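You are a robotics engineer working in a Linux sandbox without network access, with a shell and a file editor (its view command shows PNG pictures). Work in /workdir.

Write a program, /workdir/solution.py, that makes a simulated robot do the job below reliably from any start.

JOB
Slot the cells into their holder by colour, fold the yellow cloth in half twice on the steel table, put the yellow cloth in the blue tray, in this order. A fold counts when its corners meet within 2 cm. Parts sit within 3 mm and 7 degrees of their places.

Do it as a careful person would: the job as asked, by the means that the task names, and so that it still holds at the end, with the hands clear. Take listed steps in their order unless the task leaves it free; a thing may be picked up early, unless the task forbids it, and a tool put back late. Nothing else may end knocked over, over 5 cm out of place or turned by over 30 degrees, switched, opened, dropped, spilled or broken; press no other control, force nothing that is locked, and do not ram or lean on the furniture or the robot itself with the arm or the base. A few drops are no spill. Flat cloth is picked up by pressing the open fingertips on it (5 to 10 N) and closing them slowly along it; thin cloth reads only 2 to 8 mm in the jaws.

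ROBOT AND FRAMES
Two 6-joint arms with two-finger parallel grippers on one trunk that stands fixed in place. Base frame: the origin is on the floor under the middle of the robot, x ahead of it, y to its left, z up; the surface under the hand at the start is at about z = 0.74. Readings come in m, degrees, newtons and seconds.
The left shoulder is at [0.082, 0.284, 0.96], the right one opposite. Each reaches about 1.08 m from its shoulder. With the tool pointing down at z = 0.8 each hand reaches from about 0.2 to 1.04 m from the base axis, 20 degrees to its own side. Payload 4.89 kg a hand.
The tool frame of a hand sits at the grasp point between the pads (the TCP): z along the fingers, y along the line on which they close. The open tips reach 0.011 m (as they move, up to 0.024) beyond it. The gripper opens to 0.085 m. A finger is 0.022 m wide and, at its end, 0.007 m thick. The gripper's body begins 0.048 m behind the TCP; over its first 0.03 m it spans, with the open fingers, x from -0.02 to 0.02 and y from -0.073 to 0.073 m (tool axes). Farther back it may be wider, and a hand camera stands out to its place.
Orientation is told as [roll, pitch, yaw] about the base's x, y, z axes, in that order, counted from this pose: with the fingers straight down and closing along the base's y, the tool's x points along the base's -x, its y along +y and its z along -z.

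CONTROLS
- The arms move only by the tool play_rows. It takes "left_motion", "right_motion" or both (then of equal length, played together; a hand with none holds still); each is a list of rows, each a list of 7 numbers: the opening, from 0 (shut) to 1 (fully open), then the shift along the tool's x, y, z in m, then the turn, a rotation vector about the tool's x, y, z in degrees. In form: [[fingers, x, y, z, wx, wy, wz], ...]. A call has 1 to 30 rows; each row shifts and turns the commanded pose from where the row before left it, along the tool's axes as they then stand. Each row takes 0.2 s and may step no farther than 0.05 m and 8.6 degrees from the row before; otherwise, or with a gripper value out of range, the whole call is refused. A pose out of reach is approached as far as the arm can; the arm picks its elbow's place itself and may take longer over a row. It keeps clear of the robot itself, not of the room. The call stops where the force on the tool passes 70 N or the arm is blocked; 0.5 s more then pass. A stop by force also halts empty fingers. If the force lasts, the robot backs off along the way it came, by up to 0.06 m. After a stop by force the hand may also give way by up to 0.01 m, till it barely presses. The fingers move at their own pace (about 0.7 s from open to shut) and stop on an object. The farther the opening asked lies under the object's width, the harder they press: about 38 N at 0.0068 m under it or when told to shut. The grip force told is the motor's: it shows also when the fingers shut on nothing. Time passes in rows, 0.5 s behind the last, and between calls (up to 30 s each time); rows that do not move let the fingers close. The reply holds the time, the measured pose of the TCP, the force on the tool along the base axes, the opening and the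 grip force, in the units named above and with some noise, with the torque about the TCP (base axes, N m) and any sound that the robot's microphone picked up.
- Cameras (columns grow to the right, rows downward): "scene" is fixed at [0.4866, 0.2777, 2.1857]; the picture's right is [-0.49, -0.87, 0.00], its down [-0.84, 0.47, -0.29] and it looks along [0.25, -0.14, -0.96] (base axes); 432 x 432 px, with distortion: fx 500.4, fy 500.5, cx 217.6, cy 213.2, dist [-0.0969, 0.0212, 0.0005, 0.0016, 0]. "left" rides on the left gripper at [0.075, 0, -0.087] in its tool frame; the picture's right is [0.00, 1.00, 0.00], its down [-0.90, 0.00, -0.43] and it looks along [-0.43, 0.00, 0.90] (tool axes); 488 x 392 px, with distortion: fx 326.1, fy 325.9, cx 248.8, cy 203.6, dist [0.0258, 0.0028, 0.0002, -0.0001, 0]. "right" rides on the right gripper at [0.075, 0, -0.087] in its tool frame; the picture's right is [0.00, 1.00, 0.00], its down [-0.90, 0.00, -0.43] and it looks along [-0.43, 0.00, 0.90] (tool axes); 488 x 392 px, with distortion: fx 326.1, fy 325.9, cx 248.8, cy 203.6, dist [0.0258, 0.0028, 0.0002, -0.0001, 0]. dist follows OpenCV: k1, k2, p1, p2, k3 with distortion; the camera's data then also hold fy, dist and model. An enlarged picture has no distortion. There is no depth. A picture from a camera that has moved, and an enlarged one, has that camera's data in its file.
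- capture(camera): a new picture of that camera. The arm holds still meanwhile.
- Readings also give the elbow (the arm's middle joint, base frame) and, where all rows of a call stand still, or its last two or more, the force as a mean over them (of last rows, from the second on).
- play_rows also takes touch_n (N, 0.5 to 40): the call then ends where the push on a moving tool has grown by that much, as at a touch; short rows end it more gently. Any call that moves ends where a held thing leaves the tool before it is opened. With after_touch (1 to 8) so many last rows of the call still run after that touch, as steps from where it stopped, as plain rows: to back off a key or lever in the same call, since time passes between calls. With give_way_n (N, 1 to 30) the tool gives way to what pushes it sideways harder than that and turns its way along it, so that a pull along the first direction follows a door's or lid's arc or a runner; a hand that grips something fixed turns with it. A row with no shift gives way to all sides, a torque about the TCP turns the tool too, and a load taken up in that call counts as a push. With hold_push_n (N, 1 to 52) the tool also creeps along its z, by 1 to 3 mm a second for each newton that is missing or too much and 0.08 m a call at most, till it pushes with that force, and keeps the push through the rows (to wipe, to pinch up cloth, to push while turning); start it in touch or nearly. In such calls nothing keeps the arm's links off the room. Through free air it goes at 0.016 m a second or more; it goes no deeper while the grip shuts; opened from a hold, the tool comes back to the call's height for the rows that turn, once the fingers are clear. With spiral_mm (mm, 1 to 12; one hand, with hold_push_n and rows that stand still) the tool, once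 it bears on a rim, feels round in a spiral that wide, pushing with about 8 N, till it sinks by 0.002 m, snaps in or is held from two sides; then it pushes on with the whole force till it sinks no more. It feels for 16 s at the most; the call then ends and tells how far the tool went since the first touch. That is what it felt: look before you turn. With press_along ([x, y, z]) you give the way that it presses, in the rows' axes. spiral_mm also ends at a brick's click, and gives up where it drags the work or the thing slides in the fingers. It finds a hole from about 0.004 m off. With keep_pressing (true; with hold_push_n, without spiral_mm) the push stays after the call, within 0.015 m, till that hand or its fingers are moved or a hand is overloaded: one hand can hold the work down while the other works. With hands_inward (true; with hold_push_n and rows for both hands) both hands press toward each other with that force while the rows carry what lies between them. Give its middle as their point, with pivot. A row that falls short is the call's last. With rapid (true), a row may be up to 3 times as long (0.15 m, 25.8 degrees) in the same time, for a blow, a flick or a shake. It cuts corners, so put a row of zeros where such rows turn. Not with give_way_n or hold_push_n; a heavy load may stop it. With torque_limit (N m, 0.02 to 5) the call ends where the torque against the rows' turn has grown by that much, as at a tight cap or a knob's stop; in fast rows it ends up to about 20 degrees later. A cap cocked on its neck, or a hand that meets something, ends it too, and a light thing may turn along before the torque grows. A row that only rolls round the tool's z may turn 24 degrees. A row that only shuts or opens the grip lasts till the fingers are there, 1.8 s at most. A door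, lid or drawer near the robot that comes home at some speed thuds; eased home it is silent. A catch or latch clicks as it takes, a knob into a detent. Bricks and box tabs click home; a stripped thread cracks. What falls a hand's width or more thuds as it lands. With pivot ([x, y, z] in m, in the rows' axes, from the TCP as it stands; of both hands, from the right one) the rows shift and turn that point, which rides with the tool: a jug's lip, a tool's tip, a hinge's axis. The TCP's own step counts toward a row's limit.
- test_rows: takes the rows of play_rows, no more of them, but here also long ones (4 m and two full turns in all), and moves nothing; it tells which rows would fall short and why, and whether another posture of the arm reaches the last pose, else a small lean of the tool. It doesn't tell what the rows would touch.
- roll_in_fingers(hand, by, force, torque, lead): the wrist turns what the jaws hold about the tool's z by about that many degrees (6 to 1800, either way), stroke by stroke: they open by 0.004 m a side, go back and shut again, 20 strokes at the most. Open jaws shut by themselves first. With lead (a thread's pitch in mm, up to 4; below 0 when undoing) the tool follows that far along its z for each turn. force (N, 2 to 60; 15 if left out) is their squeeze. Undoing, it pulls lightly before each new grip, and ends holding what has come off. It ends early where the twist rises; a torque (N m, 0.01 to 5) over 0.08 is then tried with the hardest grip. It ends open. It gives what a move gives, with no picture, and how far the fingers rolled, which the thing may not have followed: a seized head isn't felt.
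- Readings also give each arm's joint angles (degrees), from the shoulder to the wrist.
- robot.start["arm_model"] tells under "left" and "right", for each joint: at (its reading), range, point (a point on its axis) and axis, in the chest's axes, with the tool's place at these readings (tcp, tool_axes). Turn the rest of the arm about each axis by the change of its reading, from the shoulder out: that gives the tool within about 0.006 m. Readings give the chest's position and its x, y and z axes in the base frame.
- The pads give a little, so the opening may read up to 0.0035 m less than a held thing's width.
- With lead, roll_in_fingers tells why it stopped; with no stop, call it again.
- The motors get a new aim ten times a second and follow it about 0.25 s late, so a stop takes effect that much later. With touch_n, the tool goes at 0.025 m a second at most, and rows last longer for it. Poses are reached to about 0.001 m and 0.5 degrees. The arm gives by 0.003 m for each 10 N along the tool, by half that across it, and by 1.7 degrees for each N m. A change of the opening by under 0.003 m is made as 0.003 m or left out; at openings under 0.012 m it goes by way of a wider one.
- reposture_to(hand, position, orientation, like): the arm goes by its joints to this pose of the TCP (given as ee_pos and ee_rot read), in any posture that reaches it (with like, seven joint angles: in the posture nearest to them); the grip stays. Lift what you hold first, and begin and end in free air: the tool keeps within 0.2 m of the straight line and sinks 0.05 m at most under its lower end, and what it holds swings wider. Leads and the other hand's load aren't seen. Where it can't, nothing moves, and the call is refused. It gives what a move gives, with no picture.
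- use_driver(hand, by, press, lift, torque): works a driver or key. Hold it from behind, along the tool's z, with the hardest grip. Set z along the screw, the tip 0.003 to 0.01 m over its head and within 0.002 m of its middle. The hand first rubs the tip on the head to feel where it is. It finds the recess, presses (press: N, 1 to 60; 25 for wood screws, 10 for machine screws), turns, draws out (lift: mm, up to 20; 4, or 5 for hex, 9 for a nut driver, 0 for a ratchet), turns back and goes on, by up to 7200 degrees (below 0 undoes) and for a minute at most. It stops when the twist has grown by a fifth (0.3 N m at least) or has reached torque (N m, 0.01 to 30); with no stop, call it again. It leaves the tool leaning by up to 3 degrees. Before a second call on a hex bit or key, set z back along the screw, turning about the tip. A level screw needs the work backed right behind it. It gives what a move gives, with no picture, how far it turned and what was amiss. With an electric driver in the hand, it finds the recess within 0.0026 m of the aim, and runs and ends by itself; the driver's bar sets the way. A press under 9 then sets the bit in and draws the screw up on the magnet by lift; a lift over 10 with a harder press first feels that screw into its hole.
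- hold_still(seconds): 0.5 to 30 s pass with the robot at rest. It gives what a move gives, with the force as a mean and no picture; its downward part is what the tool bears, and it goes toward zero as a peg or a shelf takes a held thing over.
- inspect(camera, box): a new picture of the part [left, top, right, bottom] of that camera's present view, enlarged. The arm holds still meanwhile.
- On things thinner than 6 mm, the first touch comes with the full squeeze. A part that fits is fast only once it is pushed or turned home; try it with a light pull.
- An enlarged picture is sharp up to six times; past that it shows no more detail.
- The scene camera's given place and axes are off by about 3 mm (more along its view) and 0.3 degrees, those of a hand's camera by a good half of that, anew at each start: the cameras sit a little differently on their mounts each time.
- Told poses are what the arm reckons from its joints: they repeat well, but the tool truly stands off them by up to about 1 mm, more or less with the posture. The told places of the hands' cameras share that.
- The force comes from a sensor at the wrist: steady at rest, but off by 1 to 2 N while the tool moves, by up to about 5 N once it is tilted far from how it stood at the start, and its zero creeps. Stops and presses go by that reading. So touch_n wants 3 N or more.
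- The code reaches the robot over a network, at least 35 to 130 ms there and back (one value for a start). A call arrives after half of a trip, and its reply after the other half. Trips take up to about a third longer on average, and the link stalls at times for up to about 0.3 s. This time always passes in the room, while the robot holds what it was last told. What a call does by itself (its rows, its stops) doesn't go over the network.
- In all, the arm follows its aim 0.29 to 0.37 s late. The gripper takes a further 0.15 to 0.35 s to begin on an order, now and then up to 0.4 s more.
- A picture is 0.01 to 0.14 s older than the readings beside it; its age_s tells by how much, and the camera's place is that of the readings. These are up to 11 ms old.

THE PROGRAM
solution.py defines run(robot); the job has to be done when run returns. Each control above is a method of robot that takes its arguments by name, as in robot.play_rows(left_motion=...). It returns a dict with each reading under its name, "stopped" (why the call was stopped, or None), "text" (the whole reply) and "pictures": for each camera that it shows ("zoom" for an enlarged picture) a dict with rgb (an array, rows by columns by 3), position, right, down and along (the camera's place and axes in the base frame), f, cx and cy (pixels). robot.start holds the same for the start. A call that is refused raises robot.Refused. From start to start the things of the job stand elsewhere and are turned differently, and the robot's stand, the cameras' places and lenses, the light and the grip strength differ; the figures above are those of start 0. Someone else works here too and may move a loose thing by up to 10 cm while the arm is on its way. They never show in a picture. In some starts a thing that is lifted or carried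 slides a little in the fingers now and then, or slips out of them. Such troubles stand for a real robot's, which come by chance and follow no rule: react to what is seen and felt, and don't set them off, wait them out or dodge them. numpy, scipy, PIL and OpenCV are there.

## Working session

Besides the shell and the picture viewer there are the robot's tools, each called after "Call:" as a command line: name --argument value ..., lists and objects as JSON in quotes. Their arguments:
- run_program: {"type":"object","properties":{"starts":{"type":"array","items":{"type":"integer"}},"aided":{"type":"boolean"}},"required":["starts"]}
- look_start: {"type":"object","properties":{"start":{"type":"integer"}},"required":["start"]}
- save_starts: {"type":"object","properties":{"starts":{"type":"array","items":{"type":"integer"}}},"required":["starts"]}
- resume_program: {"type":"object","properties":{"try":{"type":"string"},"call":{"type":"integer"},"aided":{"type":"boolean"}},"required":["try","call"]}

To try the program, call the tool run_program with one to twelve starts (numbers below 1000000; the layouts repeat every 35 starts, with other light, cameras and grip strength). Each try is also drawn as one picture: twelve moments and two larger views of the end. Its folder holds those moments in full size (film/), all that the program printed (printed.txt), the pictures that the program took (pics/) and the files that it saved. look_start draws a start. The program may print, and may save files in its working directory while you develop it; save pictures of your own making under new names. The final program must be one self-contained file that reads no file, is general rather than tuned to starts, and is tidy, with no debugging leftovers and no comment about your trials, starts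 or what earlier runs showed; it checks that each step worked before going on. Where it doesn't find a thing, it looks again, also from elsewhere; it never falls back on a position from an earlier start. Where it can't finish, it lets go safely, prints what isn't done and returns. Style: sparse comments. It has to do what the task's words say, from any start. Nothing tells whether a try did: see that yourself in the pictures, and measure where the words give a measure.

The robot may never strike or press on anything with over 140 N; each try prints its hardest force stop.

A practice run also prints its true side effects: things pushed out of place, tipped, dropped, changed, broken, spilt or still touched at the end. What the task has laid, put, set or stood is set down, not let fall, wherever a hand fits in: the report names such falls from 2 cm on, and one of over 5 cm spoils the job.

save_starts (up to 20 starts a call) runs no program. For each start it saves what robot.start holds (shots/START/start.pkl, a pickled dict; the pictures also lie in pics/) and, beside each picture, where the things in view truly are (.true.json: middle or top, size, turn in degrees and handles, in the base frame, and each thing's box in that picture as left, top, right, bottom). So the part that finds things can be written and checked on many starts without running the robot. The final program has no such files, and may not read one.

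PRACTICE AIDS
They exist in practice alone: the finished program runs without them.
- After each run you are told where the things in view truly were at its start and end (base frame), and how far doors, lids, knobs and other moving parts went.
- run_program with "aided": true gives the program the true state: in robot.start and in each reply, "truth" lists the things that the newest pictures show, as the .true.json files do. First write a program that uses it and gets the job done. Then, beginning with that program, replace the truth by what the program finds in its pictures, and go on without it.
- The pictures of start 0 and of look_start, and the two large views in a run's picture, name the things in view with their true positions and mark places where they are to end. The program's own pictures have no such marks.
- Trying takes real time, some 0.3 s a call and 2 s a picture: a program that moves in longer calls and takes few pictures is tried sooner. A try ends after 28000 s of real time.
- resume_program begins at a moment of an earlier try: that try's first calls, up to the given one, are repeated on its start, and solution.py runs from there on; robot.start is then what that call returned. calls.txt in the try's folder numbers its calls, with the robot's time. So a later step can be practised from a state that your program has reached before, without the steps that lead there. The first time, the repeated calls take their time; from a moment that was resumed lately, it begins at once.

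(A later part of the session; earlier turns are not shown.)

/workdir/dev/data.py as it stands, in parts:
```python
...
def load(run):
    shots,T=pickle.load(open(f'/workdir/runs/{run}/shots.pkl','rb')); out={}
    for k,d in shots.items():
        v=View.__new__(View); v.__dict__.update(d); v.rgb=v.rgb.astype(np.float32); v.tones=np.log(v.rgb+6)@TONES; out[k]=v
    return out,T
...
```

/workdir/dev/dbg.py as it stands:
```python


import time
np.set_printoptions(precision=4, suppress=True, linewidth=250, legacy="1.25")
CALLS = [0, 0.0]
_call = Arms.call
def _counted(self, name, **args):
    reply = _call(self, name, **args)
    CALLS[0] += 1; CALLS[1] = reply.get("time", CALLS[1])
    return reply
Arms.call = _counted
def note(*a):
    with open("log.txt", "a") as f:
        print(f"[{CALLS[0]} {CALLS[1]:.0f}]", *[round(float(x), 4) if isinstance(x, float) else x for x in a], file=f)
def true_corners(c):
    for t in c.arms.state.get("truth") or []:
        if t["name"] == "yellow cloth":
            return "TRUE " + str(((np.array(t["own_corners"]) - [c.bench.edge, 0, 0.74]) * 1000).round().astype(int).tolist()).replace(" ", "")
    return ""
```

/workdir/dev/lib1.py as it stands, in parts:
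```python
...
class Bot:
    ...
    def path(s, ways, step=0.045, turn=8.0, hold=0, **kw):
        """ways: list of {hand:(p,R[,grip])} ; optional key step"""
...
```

```bash
cd /workdir && ls && ls src dev && wc -l src/* solution.py && cat build.sh
```

```text
__pycache__
build.sh
dev
pics
runs
shots
solution.py
src
start0
view
dev:
aims.py
apart.py
at.py
ball.py
bf.py
bias.py
chamf.py
checkpics.py
choice.py
clothonly.py
conf.py
conf2.py
d1.py
data.py
dbg.py
e1.py
e10.py
e11.py
e12.py
e13.py
e14.py
e15.py
e2.py
e3.py
e4.py
e5.py
e6.py
e7.py
e8.py
e9.py
e_outline_v1.py
ed.py
f_cloth_v1.py
f_cloth_v2.py
feas.py
fills.py
final_v1.py
final_v2.py
first.py
folds.py
full.py
grips.py
ins.py
judge.py
kin.py
knock.py
late.py
layers.py
lib0.py
lib1.py
lint.py
log.sh
looks.py
mid.py
mont.py
pinches.py
pre.py
pre2.py
reach.py
rect.py
redo.py
resume.py
ridge.py
shape.pkl
shape.py
sheet.py
src_v2
src_v3
src_v4
stages.py
states.pkl
states.py
stows.py
strip.py
strip2.pkl
strip2.py
sumup.py
surv.py
t1.py
tail.py
truth.py
v.sh
x1.py
x2.py
x3.py
x4.py
x5.py
x6.py
x7.py
x8.py
y.py

src:
a_base.py
b_sight.py
c_bench.py
d_cells.py
e_outline.py
f_cloth.py
z_run.py
   288 src/a_base.py
   251 src/b_sight.py
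   121 src/c_bench.py
   312 src/d_cells.py
   116 src/e_outline.py
   484 src/f_cloth.py
    17 src/z_run.py
  1543 solution.py
  3132 total
#!/bin/bash
# build.sh [final | extra files...]
cd /workdir
if [ "$1" = final ]; then cat src/*.py | grep -v '#dbg$' > solution.py; else cat src/*.py dev/dbg.py "$@" > solution.py; fi
python3 -m py_compile solution.py && wc -l solution.py
```

```bash
cd /workdir && cat src/f_cloth.py
```

```text
# ---------------------------------------------------------------- folding the cloth

INSET = 0.02


class Cloth:
    """Hand places are given from the table's edge (x) and its top (z)."""

    def __init__(self, arms, bench):
        self.arms, self.bench = arms, bench
        self.middle = None
        self.folds = 0
        self.far_side = 0.0
        self.doubted = False
        self.spreads = 0
        self.spoilt = []

    def lane(self, half):
        """The y nearest the robot's middle where this half width fits between the tray and the holder."""
        low, high = self.bench.tray[0][1] + 0.113 + half, self.bench.holder[0][1] - HOLDER[1] / 2 - half
        return float(np.clip(0, low, high)) if low < high else (low + high) / 2

    def fold_and_stow(self):
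        self.find()
        fill = 0.94
        for _ in range(48):
            try:
                outline = self.look()
                if self.folds and not outline.is_oblong(SIZE / 2, SIZE / self.folds, fill):
                    print("The fold is not neat: beginning again.")
                    note("UNTIDY", self.folds)  #dbg
                    self.folds, fill = 0, max(0.88, fill - 0.015)
                if self.folds == 2:
                    if self.stow(outline):
                        return
                elif self.folds == 1:
                    self.second_fold(outline)
                elif not self.first_fold(outline):
                    self.flatten(outline)
            except Trouble as trouble:
                print("Trying the cloth again:", trouble)
                note("TROUBLE", trouble)  #dbg
                self.let_go()
        raise Trouble("the cloth is not folded and in the tray")

    def find(self):
        bench = self.bench
        for shift in ((0, -0.1, 0), (-0.1, 0, 0.08)):
            views = bench.overview(shift)
            bench.tray = find_tray(views, bench.top) or bench.tray
            found = outlines(vote(views, ROOM, bench.top, is_cloth), ROOM, opening=0.012)
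            if found:
                self.middle = bounds(found[0])[0]
                return
        raise Trouble("the cloth is not in sight")

    def seen_in(self, view, middle, reach, rise=0.002):
        grid = Grid(middle - reach, middle + reach, 0.001)
        found = outlines(vote([view], grid, self.bench.top + rise, is_cloth), grid, 0.002, 0.002)
        return Outline(found[0]) if found and cv2.contourArea(found[0]) > 0.001 else None

    def look(self, distance=0.5):
        bench = self.bench
        self.arms.move({"left": (*bench.parked("left"), OPEN)})
        for _ in range(4):
            view = bench.view_of("right", at(self.middle, bench.top), distance, -10)
            bench.register(view)
            outline = self.seen_in(view, self.middle, 0.3)
            if outline is None:
                self.find()
                continue
            aimed, self.middle = self.middle, (outline.points.min(0) + outline.points.max(0)) / 2
            note("look", outline.middle - [bench.edge, 0], outline.size, outline.yaw, outline.area / outline.size.prod(), true_corners(self))  #dbg
            if np.linalg.norm(aimed - self.middle) < 0.05:
                return outline
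        raise Trouble("the cloth is not in sight")

    def make_room(self, hand):
        if hand == "left":
            self.arms.move({"right": self.bench.parked("right")})

    def holding(self):
        return [h for h in HANDS if self.arms.opening[h] == 0 and self.arms.width(h) > 0.0006]

    def require(self, *hands):
        note("  widths", [self.arms.width(h) for h in hands])  #dbg
        if not set(hands) <= set(self.holding()):
            raise Trouble("it is not in the fingers")

    def pair(self, x, y, z, half, rots, yaw=0.0, opening=None):
        """Both hands side by side, their fingertips about the given middle."""
        middle, aside = np.array([self.bench.edge + x, y, self.bench.top + z]), at(heading(yaw + 90), 0.0) * half
        more = () if opening is None else (opening,)
        return {h: by_tips(middle + SIDE[h] * aside, turn("z", yaw) @ rots[h]) + more for h in HANDS}

    def over(self, spots, z, *opening):
        return {h: by_tips(at(xy, self.bench.top + z), downward(yaw)) + opening for h, (xy, yaw) in spots.items()}

    def pinch(self, outline, spots):
        """Each spot is a place and a hand's yaw; a short lift shows whether the pinches hold."""
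        arms, top = self.arms, self.bench.top
        self.spoilt += [xy for xy, _ in spots.values()]
        arms.move(self.over(spots, 0.14, PINCH), self.over(spots, 0.075), roughly=True)
        hand, (xy, _) = next(iter(spots.items()))
        near = Grid(xy - 0.02, xy + 0.02, 0.002).xy.reshape(-1, 2)
        expected = [outline.depth(p) > 0 for p in near]
        agreed = np.mean(is_cloth(arms.look(hand).sample(at(near, top + 0.002))) == expected)
        note("  agreed", agreed)  #dbg
        self.doubted = agreed < 0.7 and not self.doubted
        if self.doubted:
            raise Trouble("it has moved")
        arms.move(self.over(spots, 0.002), step=0.005, touch_n=6)
        if any(arms.pose(h)[0][2] > top + 0.045 for h in spots):
            raise Trouble("something is under it")
        rows = [[f * PINCH / OPEN] + [0.0] * 6 for f in (1, *np.linspace(1, 0, 8), 0, 0)]
        arms.call("play_rows", **{h + "_motion": rows for h in spots}, hold_push_n=7)
        arms.opening.update({h: 0.0 for h in spots})
        self.require(*spots)
        try:
            arms.move({**self.over(spots, 0.008), "step": 0.003}, self.over(spots, 0.05), step=0.015, roughly=True)
            self.require(*spots)
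        except Trouble:
            arms.move(self.over(spots, 0.006), step=0.015)
            raise

    def can_press(self, hand, xy, yaw, width=PINCH):
        """Whether the fingertips reach the spot and keep off the table's edge, the holder and the tray's rim."""
        bench = self.bench
        tips = xy + np.outer(np.linspace(-1, 1, 5) * (width / 2 + 0.007), heading(yaw + 90))
        clear = all(tip[0] > bench.edge - 0.002 and not 0.09 < np.abs(tip - bench.tray[0]).max() < 0.125
                    and not bench.on_holder(at(tip, bench.top), 0.013) for tip in tips)
        return clear and self.arms.reaches(hand, *by_tips(at(xy, bench.top), downward(yaw), width), spare=0.003)

    def can_pinch(self, hand, xy, yaw):
        return self.can_press(hand, xy, yaw) and sum(np.linalg.norm(xy - old) < 0.012 for old in self.spoilt) < 2

    def corner_grips(self, outline, index, hand, facing):
        """Pinches across the hem, each with the yaw that turns the cloth to the facing."""
        xy, way = outline.beside(index, SIDE[hand] * (-1 if facing else 1))
        for final in (-90 * SIDE[hand], 90 * SIDE[hand]):
            yaw = final + wrap(way - facing)
            rolls = [self.arms.joints(hand, at(xy, self.bench.top), downward(angle))[2] for angle in (yaw, final)]
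            if self.can_pinch(hand, xy, yaw) and abs(rolls[0] - rolls[1]) < 170:
                yield xy, yaw, final

    def hem_grips(self, outline, hems):
        for (_, *ends), facing in itertools.product(hems, (0, 180)):
            choices = [self.corner_grips(outline, i, h, facing) for h, i in zip(HANDS, ends[::-1] if facing else ends)]
            for left, right in itertools.product(*choices):
                grips, gap = dict(zip(HANDS, (left, right))), left[0] - right[0]
                half, slant = min(0.11, np.linalg.norm(gap) / 2 + 0.015), wrap(bearing(gap) - 90)
                level = {h: downward(grips[h][2]) for h in HANDS}
                poses = [self.over({h: grips[h][:2] for h in HANDS}, 0.0)]
                poses += [self.pair(0.06, 0, 0, half, level, yaw) for yaw in (slant / 2, 0)]
                if abs(slant) < 95 and all(map(self.arms.apart, poses)):
                    return grips, half
        return None

    def flatten(self, outline):
        parts = outline.area < 0.6 * SIZE ** 2 or self.spreads % 3 == 2
        hems = outline.hems(heading(self.far_side) if self.spreads else None, parts)
        choice = self.hem_grips(outline, [hem for hem in hems if hem[0] > 0.4 * hems[0][0]])
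        note("spread", choice and choice[0], self.spreads, [round(h[0], 2) for h in hems[:4]], round(outline.area / SIZE ** 2, 2))  #dbg
        if not choice and self.bring_near(outline, hems):
            return
        choice = choice or self.hem_grips(outline, hems)
        if choice and self.spreads < 9:
            self.spread(outline, *choice)
        else:
            self.shake_out(outline)

    def spread(self, outline, grips, half):
        """Takes the two ends of an edge, pulls it taut and draws the cloth over the table's edge."""
        arms, bench, y = self.arms, self.bench, self.lane(0.175)
        self.pinch(outline, {h: grip[:2] for h, grip in grips.items()})
        level = {h: downward(grip[2]) for h, grip in grips.items()}
        leaning = {h: turn("y", -20) @ rot for h, rot in level.items()}
        left, right = grips["left"][0], grips["right"][0]
        half, midway = self.stretch(half), (left + right) / 4 + [0.03 - bench.edge / 2, y / 2]
        ways = [self.pair(*midway, 0.2, half, level, wrap(bearing(left - right) - 90) / 2),
                self.pair(0.06, y, 0.335, half, level)]
        if not all(map(arms.apart, ways)):
            raise Trouble("the two pinches are too close together")
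        arms.move(*ways, step=0.035, roughly=True)
        self.require(*HANDS)
        self.spreads, self.spoilt, self.far_side = self.spreads + 1, [], 0.0
        half = self.stretch(SIZE / 2 - 0.005)
        arms.move(self.pair(-0.05, y, 0.34, half, level), self.pair(-0.05, y, 0.18, half, level),
                  {**self.pair(0.13, y, 0.085, half, leaning), "step": 0.03},
                  {**self.pair(0.28, y, 0.018, half, leaning), "step": 0.03}, roughly=True)
        self.require(*HANDS)
        arms.move({**{h: (None, None, 0.04) for h in HANDS}, "rows": 3}, self.pair(0.28, y, 0.12, half, leaning),
                  self.pair(0.15, y, 0.25, 0.2, level), roughly=True)
        self.middle = np.array([bench.edge + 0.16, y])

    def spots_on(self, outline):
        """Places well within the outline, the deepest first."""
        spots = Grid(outline.middle - 0.2, outline.middle + 0.2, 0.01).xy.reshape(-1, 2)
        return sorted((xy for xy in spots if outline.depth(xy) > 0.02), key=outline.depth, reverse=True)

    def turn_back(self, way):
        """Lifts the part that lies farthest along the way off what it covers and lays it nearer the middle."""
        try:
            self.find()
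            outline = self.look()
            tip, yaw = outline[outline.farthest(way)], wrap(bearing(way), 180)
            near = [xy for xy in self.spots_on(outline) if 0.06 < np.linalg.norm(xy - tip) < 0.085]
            for xy in [xy for xy in near if self.can_pinch("right", xy, yaw)][:1]:
                note("turn back", xy, tip, true_corners(self))  #dbg
                self.pinch(outline, {"right": (xy, yaw)})
                path = (0.02, 0.15), (-0.02, 0.14), (-0.05, 0.07), (-0.09, 0.025)
                self.arms.move(*[self.over({"right": (xy + s * way, yaw)}, z) for s, z in path], step=0.02)
        except Trouble as trouble:
            print("The cloth was not turned back:", trouble)
        self.bench.withdraw("right")

    def bring_near(self, outline, hems):
        """Slides it as it lies to where both hands reach it, with its likeliest edge turned to the robot."""
        middle = np.array([self.bench.edge + 0.16, self.lane(0.175)])
        angle = next((wrap(90 - bearing(outline[a] - outline[b]), 180) for _, a, b in hems), 0.0)
        in_tray = np.abs(outline.middle - self.bench.tray[0]).max() < 0.15
        note("bring", middle - outline.middle, angle)  #dbg
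        if in_tray or (np.linalg.norm(middle - outline.middle) < 0.04 and abs(angle) < 30):
            return False
        for xy, hand in itertools.product(self.spots_on(outline), HANDS[::-1]):
            end, yaw = middle + turn("z", angle)[:2, :2] @ (xy - outline.middle), 90 - angle / 2
            if self.can_press(hand, xy, yaw, OPEN) and self.can_press(hand, end, yaw + angle, OPEN):
                self.slide(hand, xy, yaw, end, angle)
                self.bench.withdraw(hand)
                self.middle, self.spoilt = middle, []
                return True
        return False

    def shake_out(self, outline):
        """Lifts it by one tip, or else anywhere on its rim, and lays it down afresh."""
        tips = [i for i, _ in sorted(outline.corners(), key=lambda tip: -tip[1])]
        for index, sign in itertools.product((*tips, *range(0, len(outline.points), 30)), (1, -1)):
            xy, way = outline.beside(index, sign)
            hand, yaw = "left" if xy[1] > 0 else "right", wrap(way + 90, 180)
            if self.can_pinch(hand, xy, yaw):
                break
        else:
            raise Trouble("it cannot be reached")
        note("shake", hand, xy, yaw)  #dbg
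        self.make_room(hand)
        self.pinch(outline, {hand: (xy, yaw)})
        self.lay_down([hand])
        self.spreads, self.spoilt = 0, []
        self.bench.withdraw(hand)
        self.find()

    def stretch(self, most):
        """Parts the hands till the edge between them is taut; gives half their distance."""
        arms = self.arms
        for _ in range(24):
            gap = at(arms.pose("left")[0] - arms.pose("right")[0], 0.0)
            half, pull = np.linalg.norm(gap) / 2, (arms.force("right") - arms.force("left")) @ unit(gap) / 2
            if pull > 2.0 or half > most:
                break
            gain = (0.006 if pull < 0.7 else 0.002) * unit(gap)
            arms.move({h: (arms.pose(h)[0] + SIDE[h] * gain, None) for h in HANDS}, roughly=True)
        note("  stretch", 2 * half, pull)  #dbg
        return min(half, most)

    def first_fold(self, outline):
        """Lifts it by the middles of two sides, so that it hangs double, and lays it down again."""
        arms, y = self.arms, self.lane(0.175)
        middles, ahead = outline.halfway()
        if not middles:
            return False
        spots = {h: (middles[h] - SIDE[h] * 0.016 * across(ahead), bearing(ahead) - 90 * SIDE[h]) for h in HANDS}
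        note("first", spots, self.bench.skew)  #dbg
        if not all(self.can_pinch(h, *spot) for h, spot in spots.items()):
            return False
        self.pinch(outline, spots)

        def both(x, z, lean=0, half=SIZE / 2 - 0.012):
            return self.pair(x, y, z, half, {h: turn("y", lean) @ downward(-90 * SIDE[h]) for h in HANDS})

        # Fingers that point back at the robot let the crease fall flat.
        lean = max(a for a in range(0, 26, 5) if not a or all(arms.reaches(h, *both(0.19, 0, a)[h]) for h in HANDS))
        note("  lean", lean)  #dbg
        arms.move(self.over(spots, 0.185), both(-0.03, 0.19), step=0.03, roughly=True)
        self.require(*HANDS)
        arms.move(both(-0.03, 0.1), both(0.09, 0.04, lean), both(0.18, 0.009, lean), step=0.025)
        self.require(*HANDS)
        arms.move({**{h: (None, None, 0.021) for h in HANDS}, "rows": 3},
                  {**both(0.18 + 0.0008 * lean, 0.06, 0.8 * lean), "step": 0.03},
                  both(0.18, 0.11), both(0.15, 0.25, half=0.2), roughly=True)
        self.folds, self.spreads, self.spoilt, self.middle = 1, 0, [], np.array([self.bench.edge + 0.11, y])
        return True

    def slide(self, hand, start, yaw, end, angle):
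        """Presses the open fingertips on the cloth and moves it bodily."""
        arms, z = self.arms, self.bench.top
        note("slide", hand, start, yaw, end, angle)  #dbg
        self.make_room(hand)
        arms.move({hand: (at(start, z + 0.13), downward(yaw), OPEN)}, {hand: (at(start, z + 0.07), None)}, roughly=True)
        arms.move({hand: (at(start, z + 0.017), None)}, step=0.005, touch_n=4)
        arms.move({hand: (None, None), "rows": 3}, hold_push_n=4)
        arms.move({hand: (at(end, arms.pose(hand)[0][2]), downward(yaw + angle * 1.02))},
                  step=0.015, swing=5, hold_push_n=4)
        arms.move({hand: (at(end, z + 0.07), None)}, step=0.03, roughly=True)
        self.middle, self.far_side = np.array(end), self.far_side + angle

    def scoop(self, spots):
        """Brings a finger under the overhanging cloth and shuts the other one on it; a spot is a y and a rotation."""
        arms, bench = self.arms, self.bench

        def under(x, z, width, opening):
            way = {}
            for h, (y, rot) in spots.items():
                lower = np.array([bench.edge - 0.002 - 0.011 * abs(rot[0, 0]) + x, y, bench.top + z])
                way[h] = (*by_tips(lower + rot[:, 1] * np.sign(rot[2, 1]) * width / 2, rot, width), opening)
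            return way

        arms.move({h: ([bench.edge - 0.04, y + 0.09 * SIDE[h] * (len(spots) - 1), bench.top + 0.21],
                       downward(-90 * np.sign(rot[1, 0])), 0.05) for h, (y, rot) in spots.items()})
        arms.move(under(-0.05, 0.04, 0.05, 0.05), under(-0.035, -0.025, 0.05, 0.05))
        arms.move({**under(-0.003, -0.025, 0.05, 0.05), "step": 0.02}, {**under(0, -0.015, 0.05, 0.05), "step": 0.01},
                  {**under(0, 0.002, 0.05, 0.05), "step": 0.01})
        note("  under", [arms.force(h) for h in spots])  #dbg
        widths = np.linspace(0.05, 0, 8)
        arms.move(*[under(0, 0.002, max(a, 0.003), b) for a, b in zip(widths, [*widths[1:], 0])], rest=2)
        self.require(*spots)

    def overhang(self, outline, yaw, length, y, over):
        """Slides the side that faces against the yaw over the table's edge; gives the ends of that side."""
        edge = self.bench.edge
        for tries in range(4):
            quad = outline.quad(yaw)
            sides = quad[[3, 2]] - quad[:2]
            yaw = bearing(sides.sum(0))
            if tries == 0 and quad[:, 0].min() > edge:
                length = np.linalg.norm(sides, axis=1)[:, None]
            ends = quad[[3, 2]] - length * heading(yaw)
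            note("  ends", ends - [edge, 0], yaw, np.ravel(length))  #dbg
            off = ends[:, 0] - edge + over
            in_lane = abs(ends[:, 1].mean() - y) < 0.025 and abs(yaw) < 3
            if in_lane and abs(off.mean()) < 0.005 and np.abs(off).max() < 0.009:
                return ends
            half = np.mean(length) / 2
            slack = np.clip(yaw, -tries, tries)
            self.slide("right", ends.mean(0) + half * heading(yaw), yaw / 2, [edge - over + half, y], -yaw - slack)
            outline, yaw = self.look(0.25 + 1.2 * half), 0.0
            if not outline.is_oblong(SIZE / 2, 2 * half):
                raise Trouble("it has lost its shape")
        raise Trouble("it does not slide into place")

    def second_fold(self, outline):
        """Turns the strip till one end overhangs, clamps that end and lays it back on the other."""
        arms, bench = self.arms, self.bench
        yaw = outline.yaw - 90 * (outline.size[1] > outline.size[0])
        ends = self.overhang(outline, yaw, SIZE, self.lane(0.185), 0.025)
        y, over, width = ends[:, 1].mean(), bench.edge - ends[:, 0], ends[0, 1] - ends[1, 1]
        half = width / 2 - INSET

        def both(x, z, dip, y=y, **more):
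            return self.pair(x, y, z, half, {h: forward(h, dip, toe=15) for h in HANDS}, **more)

        def lower_onto(corners, z):
            hem = unit(corners[1] - corners[0])
            tips = corners + over[:, None] * across(hem) + 0.001 * hem
            place, yaw = tips.mean(0) - [bench.edge, 0], bearing(tips[0] - tips[1]) - 90
            note("  corners", corners - [bench.edge, 0], yaw, place, true_corners(self))  #dbg
            arms.move(both(place[0] + z - 0.018, z, 70, place[1], yaw=yaw), step=0.012, rest=1)
            return *place, yaw

        note("fold", y, over)  #dbg
        self.scoop({h: (y + SIDE[h] * half, forward(h, 26, toe=15)) for h in HANDS})
        arms.move(both(0.01, 0.06, 45), step=0.03)
        for slack in (0.012, 0.014, 0.018):
            arms.move(both(0.04, 0.2, 70), both(0.01, 0.31, 90), both(-0.04, 0.31, 90), step=0.03)
            self.require(*HANDS)
            arms.move(both(-0.04, 0.2, 90), both(0.11, 0.13, 80), both(0.305, 0.05, 60), step=0.025)
            arms.move(both(0.21, 0.09, 60), both(0.1, 0.055, 70), step=0.02, rest=1)
            self.require(*HANDS)
            left, right = corners = self.lower_corners(y, width)
            note("  LAID", np.linalg.norm(left - right) - width, bearing(left - right) - 90, true_corners(self))  #dbg
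            if abs(np.linalg.norm(left - right) - width) < slack and abs(bearing(left - right) - 90) < 20:
                break
        else:
            raise Trouble("its lower half does not lie flat")
        lower_onto(corners, 0.035)
        x, y, yaw = lower_onto(self.lower_corners(y, width), 0.018)
        arms.look("right"); note("  down", true_corners(self))  #dbg
        arms.move(*[both(x, 0.018, 70, y, yaw=yaw, opening=w) for w in (0.017, 0.034, 0.051, 0.068)], rest=2)
        arms.look("right"); note("  opened", true_corners(self))  #dbg
        arms.move({**both(x - 0.005, 0.06, 70, y, yaw=yaw), "step": 0.02},
                  {h: ([bench.edge, y + s * 0.2, bench.top + 0.21], downward(-90 * s), OPEN) for h, s in SIDE.items()})
        self.folds, self.far_side, self.middle = 2, yaw, np.array([bench.edge + x + 0.055, y])

    def lower_corners(self, y, width):
        """The two corners that lie on the table, each seen from the hand above it."""
        corners = []
        for hand, s in SIDE.items():
            expected = np.array([self.bench.edge + 0.04, y + s * width / 2])
            outline = self.seen_in(self.arms.look(hand, fingers=False), expected, 0.09)
            if outline is None:
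                raise Trouble("its lower half is not in sight")
            corners.append(outline[outline.farthest(heading(180 - 45 * s))])
        return np.array(corners)

    def stow(self, outline):
        """Clamps the middle of the last crease and draws the cloth over the tray's rim."""
        arms, bench = self.arms, self.bench
        if np.abs(outline.middle - bench.tray[0]).max() < 0.11:
            return self.settle(outline)
        yaw = self.far_side + 180 + wrap(outline.yaw - self.far_side, 90)
        x, y = self.overhang(outline, wrap(yaw), SIZE / 2, self.lane(0.125), 0.021).mean(0)

        def held(xy, z, dip, yaw, *opening):
            return {"right": by_tips(at(xy, bench.top + z), forward("left", dip, yaw)) + opening}

        self.scoop({"right": (y, forward("left", 26))})
        rise = (0.01, 0.05, 45), (0.04, 0.13, 70), (0.06, 0.18, 90)
        arms.move(*[held([bench.edge + ahead, y], z, dip, 0) for ahead, z, dip in rise], step=0.025)
        self.require("right")
        middle, yaw = self.sight_tray(lambda xy: held(xy - [0.05, 0], 0.33, 90, 90))

        def along(s, z, dip, *opening):
            return held(middle + s * heading(yaw + 90), z, dip, yaw + 90, *opening)

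        end = bench.edge - x + 0.006 - SIZE / 4
        arms.move(along(0.27, 0.2, 75), along(0.27, 0.15, 75), step=0.03, roughly=True)
        arms.move(along(0.2, 0.12, 75), along(0.1, 0.08, 75), along(0, 0.05, 70), along(end, 0.02, 70),
                  step=0.02, roughly=True)
        self.require("right")
        arms.look("right"); note("  down", true_corners(self))  #dbg
        arms.move(*[along(end, 0.02, 70, w) for w in (0.017, 0.034, 0.051, 0.064)], rest=2)
        arms.move({**along(end, 0.07, 70), "step": 0.015},
                  {"right": (at(middle - [0.08, 0], bench.top + 0.22), downward(), OPEN)}, roughly=True)
        self.middle = middle
        return False

    def sight_tray(self, over):
        """Looks from above till the tray shows where it is expected."""
        bench = self.bench
        for shift in ((0, 0), (0, 0), (-0.08, 0), (0.08, 0), (0, 0)):
            self.arms.move(over(bench.tray[0] + shift), step=0.03, rest=1, roughly=True)
            aimed, tray = bench.tray[0] + shift, find_tray([self.arms.look("right", fingers=False)], bench.top)
            note("  tray", tray, bench.tray, true_corners(self))  #dbg
            bench.tray = tray or bench.tray
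            if tray and np.linalg.norm(tray[0] - aimed) < 0.03:
                return tray
        raise Trouble("the tray is not in sight")

    def settle(self, outline):
        """Whether the cloth lies clear of the tray's rim; if not, slides it to the middle."""
        middle, yaw = self.bench.tray
        note("settle", np.abs((outline.points - middle) @ turn("z", yaw)[:2, :2]).max())  #dbg
        if np.abs((outline.points - middle) @ turn("z", yaw)[:2, :2]).max() < 0.106:
            return True
        self.slide("right", outline.middle, outline.yaw, middle, wrap(yaw - outline.yaw, 90))
        return False

    def let_go(self):
        """Lays down on the table whatever the hands still hold and takes them away."""
        arms, bench = self.arms, self.bench
        held = [h for h in self.holding() if arms.pose(h)[0][2] > bench.top + 0.07]
        for hand in HANDS:
            if hand not in held:
                bench.withdraw(hand)
        if held:
            with contextlib.suppress(Trouble):
                self.lay_down(held)
            for hand in held:
                bench.withdraw(hand)

    def lay_down(self, hands):
        arms, bench, y = self.arms, self.bench, self.lane(0.175)
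        now = {h: arms.pose(h) for h in hands}
        if len(hands) == 2:
            shift = y - np.mean([now[h][0][1] for h in hands])
            path = [{h: ([bench.edge + x, now[h][0][1] + shift, bench.top + z], None) for h in hands}
                    for x, z in ((0.03, 0.35), (0.22, 0.04))]
        else:
            s, hang = SIDE[hands[0]], (0.45, 0.36, 0.18)[self.folds]
            path = [{hands[0]: ([bench.edge + x, y + s * aside * hang, bench.top + 0.03 + z * hang], downward())}
                    for x, aside, z in ((0.09, -0.3, 1), (0.09, 0, 0.5), (0.08, 0.3, 0))]
        arms.move({h: (at(now[h][0], path[0][h][0][2]), None) for h in hands}, *path, step=0.03, roughly=True)
        self.middle = np.array([bench.edge + 0.12, y])
```

```bash
cd /workdir && cat src/e_outline.py && cat dev/shape.py && cat dev/checkpics.py && cat dev/sumup.py && ls runs | tail -50
```

```text
# ---------------------------------------------------------------- the cloth's outline

SIZE = 0.315
PINCH = 0.045


class Outline:
    """The cloth's rim as points a millimetre apart, counter-clockwise."""

    def __init__(self, points):
        if cv2.contourArea(points, True) < 0:
            points = points[::-1]
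        points = ndimage.gaussian_filter1d(points.astype(float), 1.2, 0, mode="wrap")
        points = np.vstack([points, points[:1]])
        run = np.r_[0, np.cumsum(np.linalg.norm(np.diff(points, axis=0), axis=1))]
        self.points = np.stack([np.interp(np.arange(0, run[-1], 0.001), run, axis) for axis in points.T], 1)
        self.area = cv2.contourArea(np.float32(self.points))
        self.middle, self.size, self.yaw = bounds(self.points)

    def __getitem__(self, index):
        return self.points[np.asarray(index) % len(self.points)]

    def stretch(self, start, end):
        return self[np.arange(start, start + (end - start) % len(self.points) + 1)]

    def depth(self, xy):
        return cv2.pointPolygonTest(np.float32(self.points), (float(xy[0]), float(xy[1])), True)

    def farthest(self, direction):
        return int(np.argmax(self.points @ direction))

    def beside(self, index, sign):
        """The place and bearing of a pinch across the rim that leads to the point; at a tip it follows the next."""
        way = bearing(across(self[index + 25] - self[index - 25]))
        way += 45 * sign * (self.bend(0, 25)[index % len(self.points)] > 30)
        return self[index] + (PINCH / 2 + 0.004) * heading(way) + 0.016 * heading(way - 90 * sign), way

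    def bend(self, near, far):
        """At each point, the angle between the rim's runs before and after it."""
        i = np.arange(len(self.points))
        before, after = self[i - near] - self[i - far], self[i + far] - self[i + near]
        return wrap(np.degrees(np.arctan2(*after.T[::-1]) - np.arctan2(*before.T[::-1])))

    def corners(self):
        """Sharp square tips, each with a mark from 0 to 1 for how like a corner it is."""
        close, wide = self.bend(2, 9), self.bend(4, 34)
        sharp = self.bend(0, 8) + self.bend(0, 24)
        tips = np.flatnonzero((sharp == ndimage.maximum_filter1d(sharp, 35, mode="wrap")) & (sharp > 75))
        marks = np.exp(-((wide - 95) / 36) ** 2) * (0.35 + 0.65 * np.exp(-((close - 88) / 32) ** 2))
        return [(i, marks[i]) for i in tips]

    def straight(self, index, sign):
        """For how many points the rim runs straight on from this one."""
        rim = self[index + sign * np.arange(int(1000 * SIZE) + 10)] - self[index]
        return max(n for n in range(4, len(rim), 4) if np.abs(rim[:n] @ across(unit(rim[n]))).max() < 0.003 + 3e-5 * n)

    def hems(self, held, parts):
        """Marked stretches of the rim that could be an edge of the cloth (or parts of one), the best first.
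        If it has just been spread, held is the way to the edge that was in the fingers and lies bunched."""
        spread, found = held is not None, []
        marks = {i: 0.05 + mark * (0.3 if spread and (self[self.farthest(held)] - self[i]) @ held < 0.075 else 1)
                 for i, mark in self.corners()}
        for a, b in itertools.permutations(marks, 2):
            rim = self.stretch(a, b)
            length, chord = len(rim) / 1000, np.linalg.norm(rim[-1] - rim[0])
            if chord > 0.13 and length < 1.15 * SIZE:
                hollow = cv2.contourArea(cv2.convexHull(np.float32(rim))) - cv2.contourArea(np.float32(rim))
                fit = np.exp(-((length - 0.95 * SIZE) / 0.09) ** 2 - hollow / length / 0.008)
                tucked = spread and length < SIZE - 0.02
                found.append((marks[a] * marks[b] * fit * (0.3 if tucked else 1), a, b))
        for a, sign in itertools.product(marks, (1, -1) if spread and parts else ()):
            b = a + sign * (self.straight(a, sign) - 45)
            length = np.linalg.norm(self[b] - self[a])
            if length > 0.13 and (self[b] - self[a]) @ held > 0.4 * length:
                found.append((2 * marks[a] * length, *sorted((a, b))))
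        found = [(mark * (1 + 0.5 * abs(unit(self[a] - self[b])[1])), a, b) for mark, a, b in found]
        return sorted(found, reverse=True)

    def side(self, start, end, trim=0.15):
        """The line through the rim between two points: a point on it, its direction and its worst wave."""
        rim = self.stretch(start, end)
        rim = rim[int(trim * len(rim)):int((1 - trim) * len(rim)) + 1]
        way = np.linalg.svd(rim - rim.mean(0), full_matrices=False)[2][0]
        way = way * np.sign(way @ (rim[-1] - rim[0]))
        return rim.mean(0), way, np.abs((rim - rim.mean(0)) @ across(way)).max()

    def is_oblong(self, short, long, fill=0.88):
        """Whether it fills a rectangle of about these sizes."""
        excess = np.sort(self.size) - [short, long]
        return bool((excess > [-0.014, -0.04]).all() and (excess < 0.016).all() and self.area > fill * self.size.prod())

    def quad(self, yaw):
        """Where its fitted sides cross: near left, near right, far right and far left, as seen along the yaw."""
        tips = [self.farthest(heading(yaw + 135 + 90 * k)) for k in range(4)]
        lines = [self.side(tips[k - 1], tips[k], 0.12) for k in range(4)]
        return np.array([p + u * ((q - p) @ across(v)) / (u @ across(v))
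                         for (p, u, _), (q, v, _) in zip(lines, lines[1:] + lines[:1])])

    def halfway(self):
        """If it lies flat to beyond its middle: the middles of the side edges, and the way away from the robot."""
        ends = [self.farthest(heading(self.yaw + 180 - 45 * SIDE[h])) for h in HANDS]
        length = np.linalg.norm(self[ends[0]] - self[ends[1]])
        run = int(650 * SIZE)
        lines = self.side(*ends, 0.04), self.side(ends[0] - run, ends[0], 0.05), self.side(ends[1], ends[1] + run, 0.05)
        ahead = across(lines[0][1])
        square = all(abs(line[1] @ lines[0][1]) < 0.06 for line in lines[1:])
        note("  halfway", length, [round(l[2], 4) for l in lines], [round(l[1] @ lines[0][1], 3) for l in lines[1:]], self.area / SIZE ** 2)  #dbg
        straight = all(line[2] < 0.005 for line in lines)
        if abs(length - SIZE) > 0.012 or not (square and straight) or self.area < 0.72 * SIZE ** 2:
            return None, None
        starts = [self[end] + ahead * ((lines[0][0] - self[end]) @ ahead) / 2 for end in ends]
        middles = [p + way * (SIZE / 2 + (start - p) @ ahead) / (way @ ahead)
                   for (p, way, _), start in zip(lines[1:], starts)]
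        return dict(zip(HANDS, middles)), ahead
exec(open('dev/final_v2.py').read())
import glob,os,json,sys,pickle
def pic(f):
    p=json.load(open(f[:-4]+'.json')); p['rgb']=cv2.imread(f)[...,::-1]; return p
out={}
for d in sorted(glob.glob('runs/05[789]_*'))+sorted(glob.glob('runs/056_*'))+sorted(glob.glob('runs/050_*')):
    fs=sorted(glob.glob(d+'/pics/*.png'),key=lambda f:int(os.path.basename(f).split('_')[0]))
    last=max(i for i,f in enumerate(fs) if 'zoom' in f)
    res=[]
    for f in fs[last+9:]:
        if 'right' not in f: continue
        p=pic(f)
        if p['position'][2]<1.05 or abs(p['right'][1])<0.98: continue
        v=View(p,True)
        mid=v.origin[:2]+(v.axes[2]-0.19*v.axes[1])[:2]*(0.742-v.origin[2])/(v.axes[2]-0.19*v.axes[1])[2]
        g=Grid(mid-0.3,mid+0.3,0.001)
        o=outlines(vote([v],g,0.7414,is_cloth),g,0.002,0.002)
        if not o or cv2.contourArea(o[0])<0.01: continue
        o=Outline(o[0]); res.append((f,o.points,o.size,o.area))
    out[d]=res
pickle.dump(out,open('dev/shape.pkl','wb'))
for d,res in out.items():
    print(d[5:],' '.join(f"{os.path.basename(f).split('_')[0]}:{1000*s[0]:.0f}x{1000*s[1]:.0f}/{a/s.prod():.3f}" for f,_,s,a in res if min(s)<0.18 and a/s.prod()>0.85))
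import sys,glob,os,cv2,json,numpy as np
# the last two close left-camera pictures of the holder in each try
rows=[]
for d in sorted(glob.glob(f'/workdir/runs/{sys.argv[1]}_*'),key=lambda d:int(d.split('start')[-1])):
    fs=sorted(glob.glob(d+'/pics/*.png'),key=lambda f:int(os.path.basename(f).split('_')[0]))
    last=max(i for i,f in enumerate(fs) if 'zoom' in f)
    im=cv2.imread(fs[last+2])[0:260]
    cv2.putText(im,d.split('start')[-1],(3,16),0,0.6,(0,255,0),2)
    rows.append(cv2.resize(im,(488,260)))
while len(rows)%3: rows.append(0*rows[0])
cv2.imwrite('/workdir/view/a.png',np.vstack([np.hstack(rows[i:i+3]) for i in range(0,len(rows),3)]))
import sys,glob,re,numpy as np,itertools
for d in sorted(glob.glob(f'/workdir/runs/{sys.argv[1]}_*'),key=lambda d:int(d.split('start')[-1])):
    t=open(d+'/log.txt').read().replace('\n','')
    L=re.split(r'(?=\[\d+ \d+\] )',t)
    ev=[]
    for l in L:
        m=re.match(r'\[(\d+) (\d+)\] +(\S+)(.*)',l)
        if not m: continue
        k=m.group(3)
        if k in('TROUBLE','SHORT'): ev.append(f'{k[0]}@{m.group(1)}:'+m.group(4)[:38])
        elif k in('spread','first','fold','shake','settle','UNTIDY','SLID','PUSH','SPIRAL'): ev.append(k+('-' if m.group(4).startswith(' None') else ''))
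        elif k=='CELLS': ev.append(f'CELLS@{m.group(1)}/{m.group(2)}s')
        elif k=='END':
            c=re.search(r'TRUE (.*)',l)
            g=''
            if c:
                P=np.array(eval(c.group(1))); g=round(max(np.linalg.norm(a-b) for a,b in itertools.combinations(P,2)))
            ev.append(f'END {m.group(2)}s gap {g}')
    print(d.split('/')[-1],' | '.join(ev)); p=open(d+'/printed.txt').read()
    for l in p.splitlines():
        if 'GAVE' in l or 'Not done' in l or 'Error' in l: print('    ',l)
055_start30
056_start700
056_start701
056_start702
056_start703
056_start705
056_start706
056_start707
056_start708
056_start709
056_start711
056_start712
056_start716
057_start2104
057_start2110
057_start2112
057_start2113
057_start2117
057_start2119
057_start2121
057_start2124
057_start2127
057_start2130
057_start2132
057_start2134
058_start233063
058_start307736
058_start310805
058_start370239
058_start37791
058_start408767
058_start672545
058_start674849
058_start67544
058_start793228
058_start951475
058_start978362
059_start166958
059_start201828
059_start256486
059_start261278
059_start324836
059_start356083
059_start581186
059_start605181
059_start609165
059_start736135
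059_start758297
059_start943831
060_start581186
```

```bash
cd /workdir && python3 - <<'E'
import pickle,os,numpy as np
out=pickle.load(open('dev/shape.pkl','rb'))
for d,res in out.items():
    print(d[5:],' '.join(f"{os.path.basename(f).split('_')[0]}:{1000*s[0]:.0f}x{1000*s[1]:.0f}/{a/s.prod():.3f}" for f,_,s,a in res if min(s)<0.18 and a/s.prod()>0.85))
E
```

```text
057_start2104 306:158x319/0.977 315:312x160/0.969 335:161x162/0.976 345:162x162/0.977 360:160x163/0.945
057_start2110 268:159x321/0.978 277:313x159/0.970 298:161x162/0.960 308:164x162/0.956 323:161x163/0.954
057_start2112 264:160x320/0.980 273:312x160/0.960 282:315x159/0.981 302:159x163/0.975 312:159x162/0.975 327:162x163/0.959
057_start2113 266:158x318/0.982 275:311x158/0.977 296:159x161/0.981 306:160x161/0.976 321:160x163/0.956
057_start2117 260:157x320/0.979 269:306x157/0.975 289:159x160/0.972 299:160x161/0.969 314:159x162/0.959
057_start2119 273:161x324/0.980 282:324x162/0.962 290:317x162/0.970 299:320x163/0.966 319:161x165/0.974 329:162x167/0.972 344:166x165/0.954
057_start2121 421:158x320/0.981 429:308x158/0.978 449:160x162/0.973 459:161x162/0.973 473:169x161/0.948
057_start2124 272:158x319/0.978 281:312x159/0.973 302:159x161/0.976 311:160x163/0.972 327:162x162/0.951
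057_start2127 281:159x321/0.980 290:318x159/0.976 311:162x162/0.973 320:163x162/0.972 336:161x162/0.965
057_start2130 298:159x325/0.982 307:322x161/0.969 328:164x165/0.967 337:165x166/0.963 352:166x163/0.961
057_start2132 303:159x318/0.979 311:313x159/0.967 332:162x162/0.974 342:162x162/0.976 357:161x162/0.966
057_start2134 276:160x321/0.974 285:317x160/0.968 305:160x164/0.966 315:161x163/0.969 330:162x162/0.954
058_start233063 295:159x322/0.984 304:318x159/0.981 325:161x164/0.963 334:160x164/0.976 349:161x163/0.970
058_start307736 259:157x318/0.984 267:311x157/0.975 288:161x160/0.971 298:161x161/0.969 313:161x160/0.967
058_start310805 256:159x321/0.977 264:313x159/0.969 285:158x163/0.975 295:160x162/0.973 310:160x163/0.961
058_start370239 271:158x320/0.980 280:317x158/0.967 289:315x159/0.970 297:315x159/0.970 318:159x162/0.977 328:160x163/0.972 343:160x162/0.958
058_start37791 278:159x316/0.966 287:310x158/0.966 307:157x160/0.971 317:156x160/0.974 332:161x160/0.962
058_start408767 270:158x320/0.983 279:318x159/0.973 300:163x163/0.974 310:163x164/0.971 325:163x163/0.950
058_start672545 269:158x321/0.980 278:314x159/0.972 299:160x162/0.974 309:161x162/0.977 324:160x163/0.957
058_start674849 259:157x319/0.977 268:311x157/0.968 289:159x160/0.972 299:160x159/0.975 314:159x162/0.957
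058_start67544 270:158x320/0.983 279:317x158/0.971 300:161x162/0.972 310:163x163/0.965 325:160x162/0.963
058_start793228 259:159x322/0.976 267:316x160/0.972 288:161x163/0.971 298:162x162/0.968 313:161x163/0.962
058_start951475 265:159x318/0.974 274:313x159/0.971 295:160x161/0.976 305:161x161/0.969 320:161x161/0.966
058_start978362 281:157x318/0.982 290:314x158/0.976 311:162x164/0.965 321:162x165/0.967 336:164x161/0.960
059_start166958 268:159x320/0.982 277:313x159/0.977 298:161x162/0.973 308:162x162/0.975 323:160x163/0.953
059_start201828 274:162x321/0.971 283:314x159/0.974 304:159x163/0.970 314:159x162/0.977 329:162x162/0.967
059_start256486 275:160x321/0.978 284:316x160/0.980 305:164x163/0.972 314:164x164/0.972 330:163x163/0.961
059_start261278 288:162x320/0.969 297:314x160/0.967 318:160x162/0.975 327:161x163/0.970 343:162x162/0.969
059_start324836 278:158x320/0.980 287:313x158/0.973 307:159x161/0.973 317:160x161/0.974 332:160x163/0.956
059_start356083 278:159x320/0.978 287:315x159/0.972 308:162x162/0.975 317:163x163/0.968 333:166x163/0.954
059_start581186 283:156x319/0.979 292:309x156/0.966 312:156x159/0.973 322:158x159/0.968 337:156x161/0.963
059_start605181 262:159x320/0.982 271:317x159/0.977 292:162x165/0.967 302:162x165/0.966 317:165x162/0.960
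059_start609165 275:157x317/0.982 284:306x157/0.973 304:158x160/0.973 314:159x160/0.970 329:167x161/0.939 471:157x317/0.984 479:308x158/0.968 499:157x160/0.976 508:159x159/0.968 523:159x160/0.971
059_start736135 271:161x320/0.965 280:319x159/0.965 301:164x163/0.943 310:165x164/0.943 319:165x163/0.946 334:163x165/0.940
059_start758297 262:159x320/0.983 271:318x160/0.966 280:315x162/0.965 288:314x160/0.975 309:160x163/0.976 318:161x164/0.977 334:161x164/0.964
059_start943831 427:158x319/0.968 436:309x157/0.962 456:160x164/0.961 465:159x163/0.966 480:161x161/0.965
056_start700 265:158x321/0.979 273:318x159/0.970 296:160x162/0.971 306:161x161/0.972 322:162x162/0.958 323:162x163/0.956
056_start701 274:158x319/0.983 283:313x158/0.978 306:161x164/0.964 315:162x165/0.962 332:161x161/0.966 333:161x161/0.969
056_start702 277:158x319/0.980 286:315x159/0.967 309:162x162/0.978 319:163x162/0.967 335:164x164/0.953 336:164x164/0.953
056_start703 288:159x320/0.981 297:309x159/0.968 305:315x159/0.975 328:160x163/0.967 337:160x162/0.978 354:163x162/0.966 355:163x162/0.967
056_start705 272:159x321/0.981 281:317x160/0.972 304:162x163/0.974 314:164x164/0.967 330:161x161/0.968 331:161x161/0.969
056_start706 277:158x320/0.982 285:315x159/0.973 308:158x162/0.973 318:159x161/0.972 334:161x161/0.954 335:161x161/0.952
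056_start707 270:159x321/0.985 279:315x159/0.972 302:161x164/0.966 312:163x166/0.958 328:162x164/0.952 329:162x164/0.949
056_start708 267:158x320/0.980 275:317x158/0.981 298:164x163/0.969 308:164x163/0.971 324:164x161/0.962 325:165x161/0.958
056_start709 270:160x323/0.979 279:317x160/0.973 302:161x163/0.977 312:163x164/0.972 328:161x164/0.962 329:161x164/0.957
056_start711 261:158x321/0.976 270:316x159/0.968 292:159x162/0.964 302:160x160/0.973 318:160x162/0.959 319:160x161/0.961
056_start712 386:158x318/0.985 395:311x158/0.976 417:161x165/0.960 427:162x166/0.956 443:163x160/0.961 444:164x161/0.956
056_start716 258:157x319/0.981 267:317x158/0.971 290:158x162/0.979 300:160x162/0.977 316:160x162/0.960 317:160x162/0.958
050_start10 254:162x324/0.966 262:319x161/0.962 271:317x161/0.969 294:162x163/0.974 303:164x163/0.969 320:162x164/0.961 321:162x163/0.963
050_start13 255:162x323/0.966 264:314x161/0.970 287:160x162/0.975 297:162x163/0.974 313:161x161/0.973 314:162x162/0.965
050_start14 260:162x324/0.969 268:310x161/0.964 277:315x160/0.973 300:160x163/0.971 309:160x163/0.973 326:162x162/0.970 327:162x162/0.970
050_start15 273:160x320/0.971 282:309x160/0.963 304:159x160/0.974 314:159x161/0.973 330:160x161/0.964 331:160x162/0.963
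050_start18 273:161x322/0.971 282:314x161/0.970 305:159x162/0.978 315:160x163/0.971 331:162x163/0.957 332:162x163/0.957
050_start21 499:158x323/0.969 507:317x158/0.958 515:316x159/0.953 524:316x159/0.961 545:158x160/0.977 555:160x162/0.972 570:160x161/0.967 571:160x161/0.962
050_start24 263:164x326/0.968 272:318x161/0.983 295:162x164/0.976 305:163x165/0.973 321:165x164/0.958 322:165x164/0.956
050_start25 292:162x325/0.970 301:318x161/0.971 323:161x162/0.973 333:165x164/0.961 349:162x162/0.960 350:162x162/0.961
050_start27 285:161x324/0.975 294:318x160/0.969 317:160x162/0.974 326:161x162/0.972 343:161x162/0.965 344:161x162/0.964
050_start30 288:159x317/0.968 297:316x160/0.940 319:157x165/0.943 329:158x163/0.940 345:170x159/0.937 490:159x319/0.963 499:315x158/0.964 520:157x161/0.966 530:156x159/0.976 545:160x161/0.948 546:160x161/0.950
050_start32 356:163x324/0.969 365:317x161/0.969 387:161x163/0.976 397:163x164/0.969 413:163x162/0.965 414:163x163/0.962
050_start4 298:162x323/0.957 306:315x160/0.973 329:161x162/0.982 339:162x162/0.974 355:163x164/0.954 356:163x164/0.951
```

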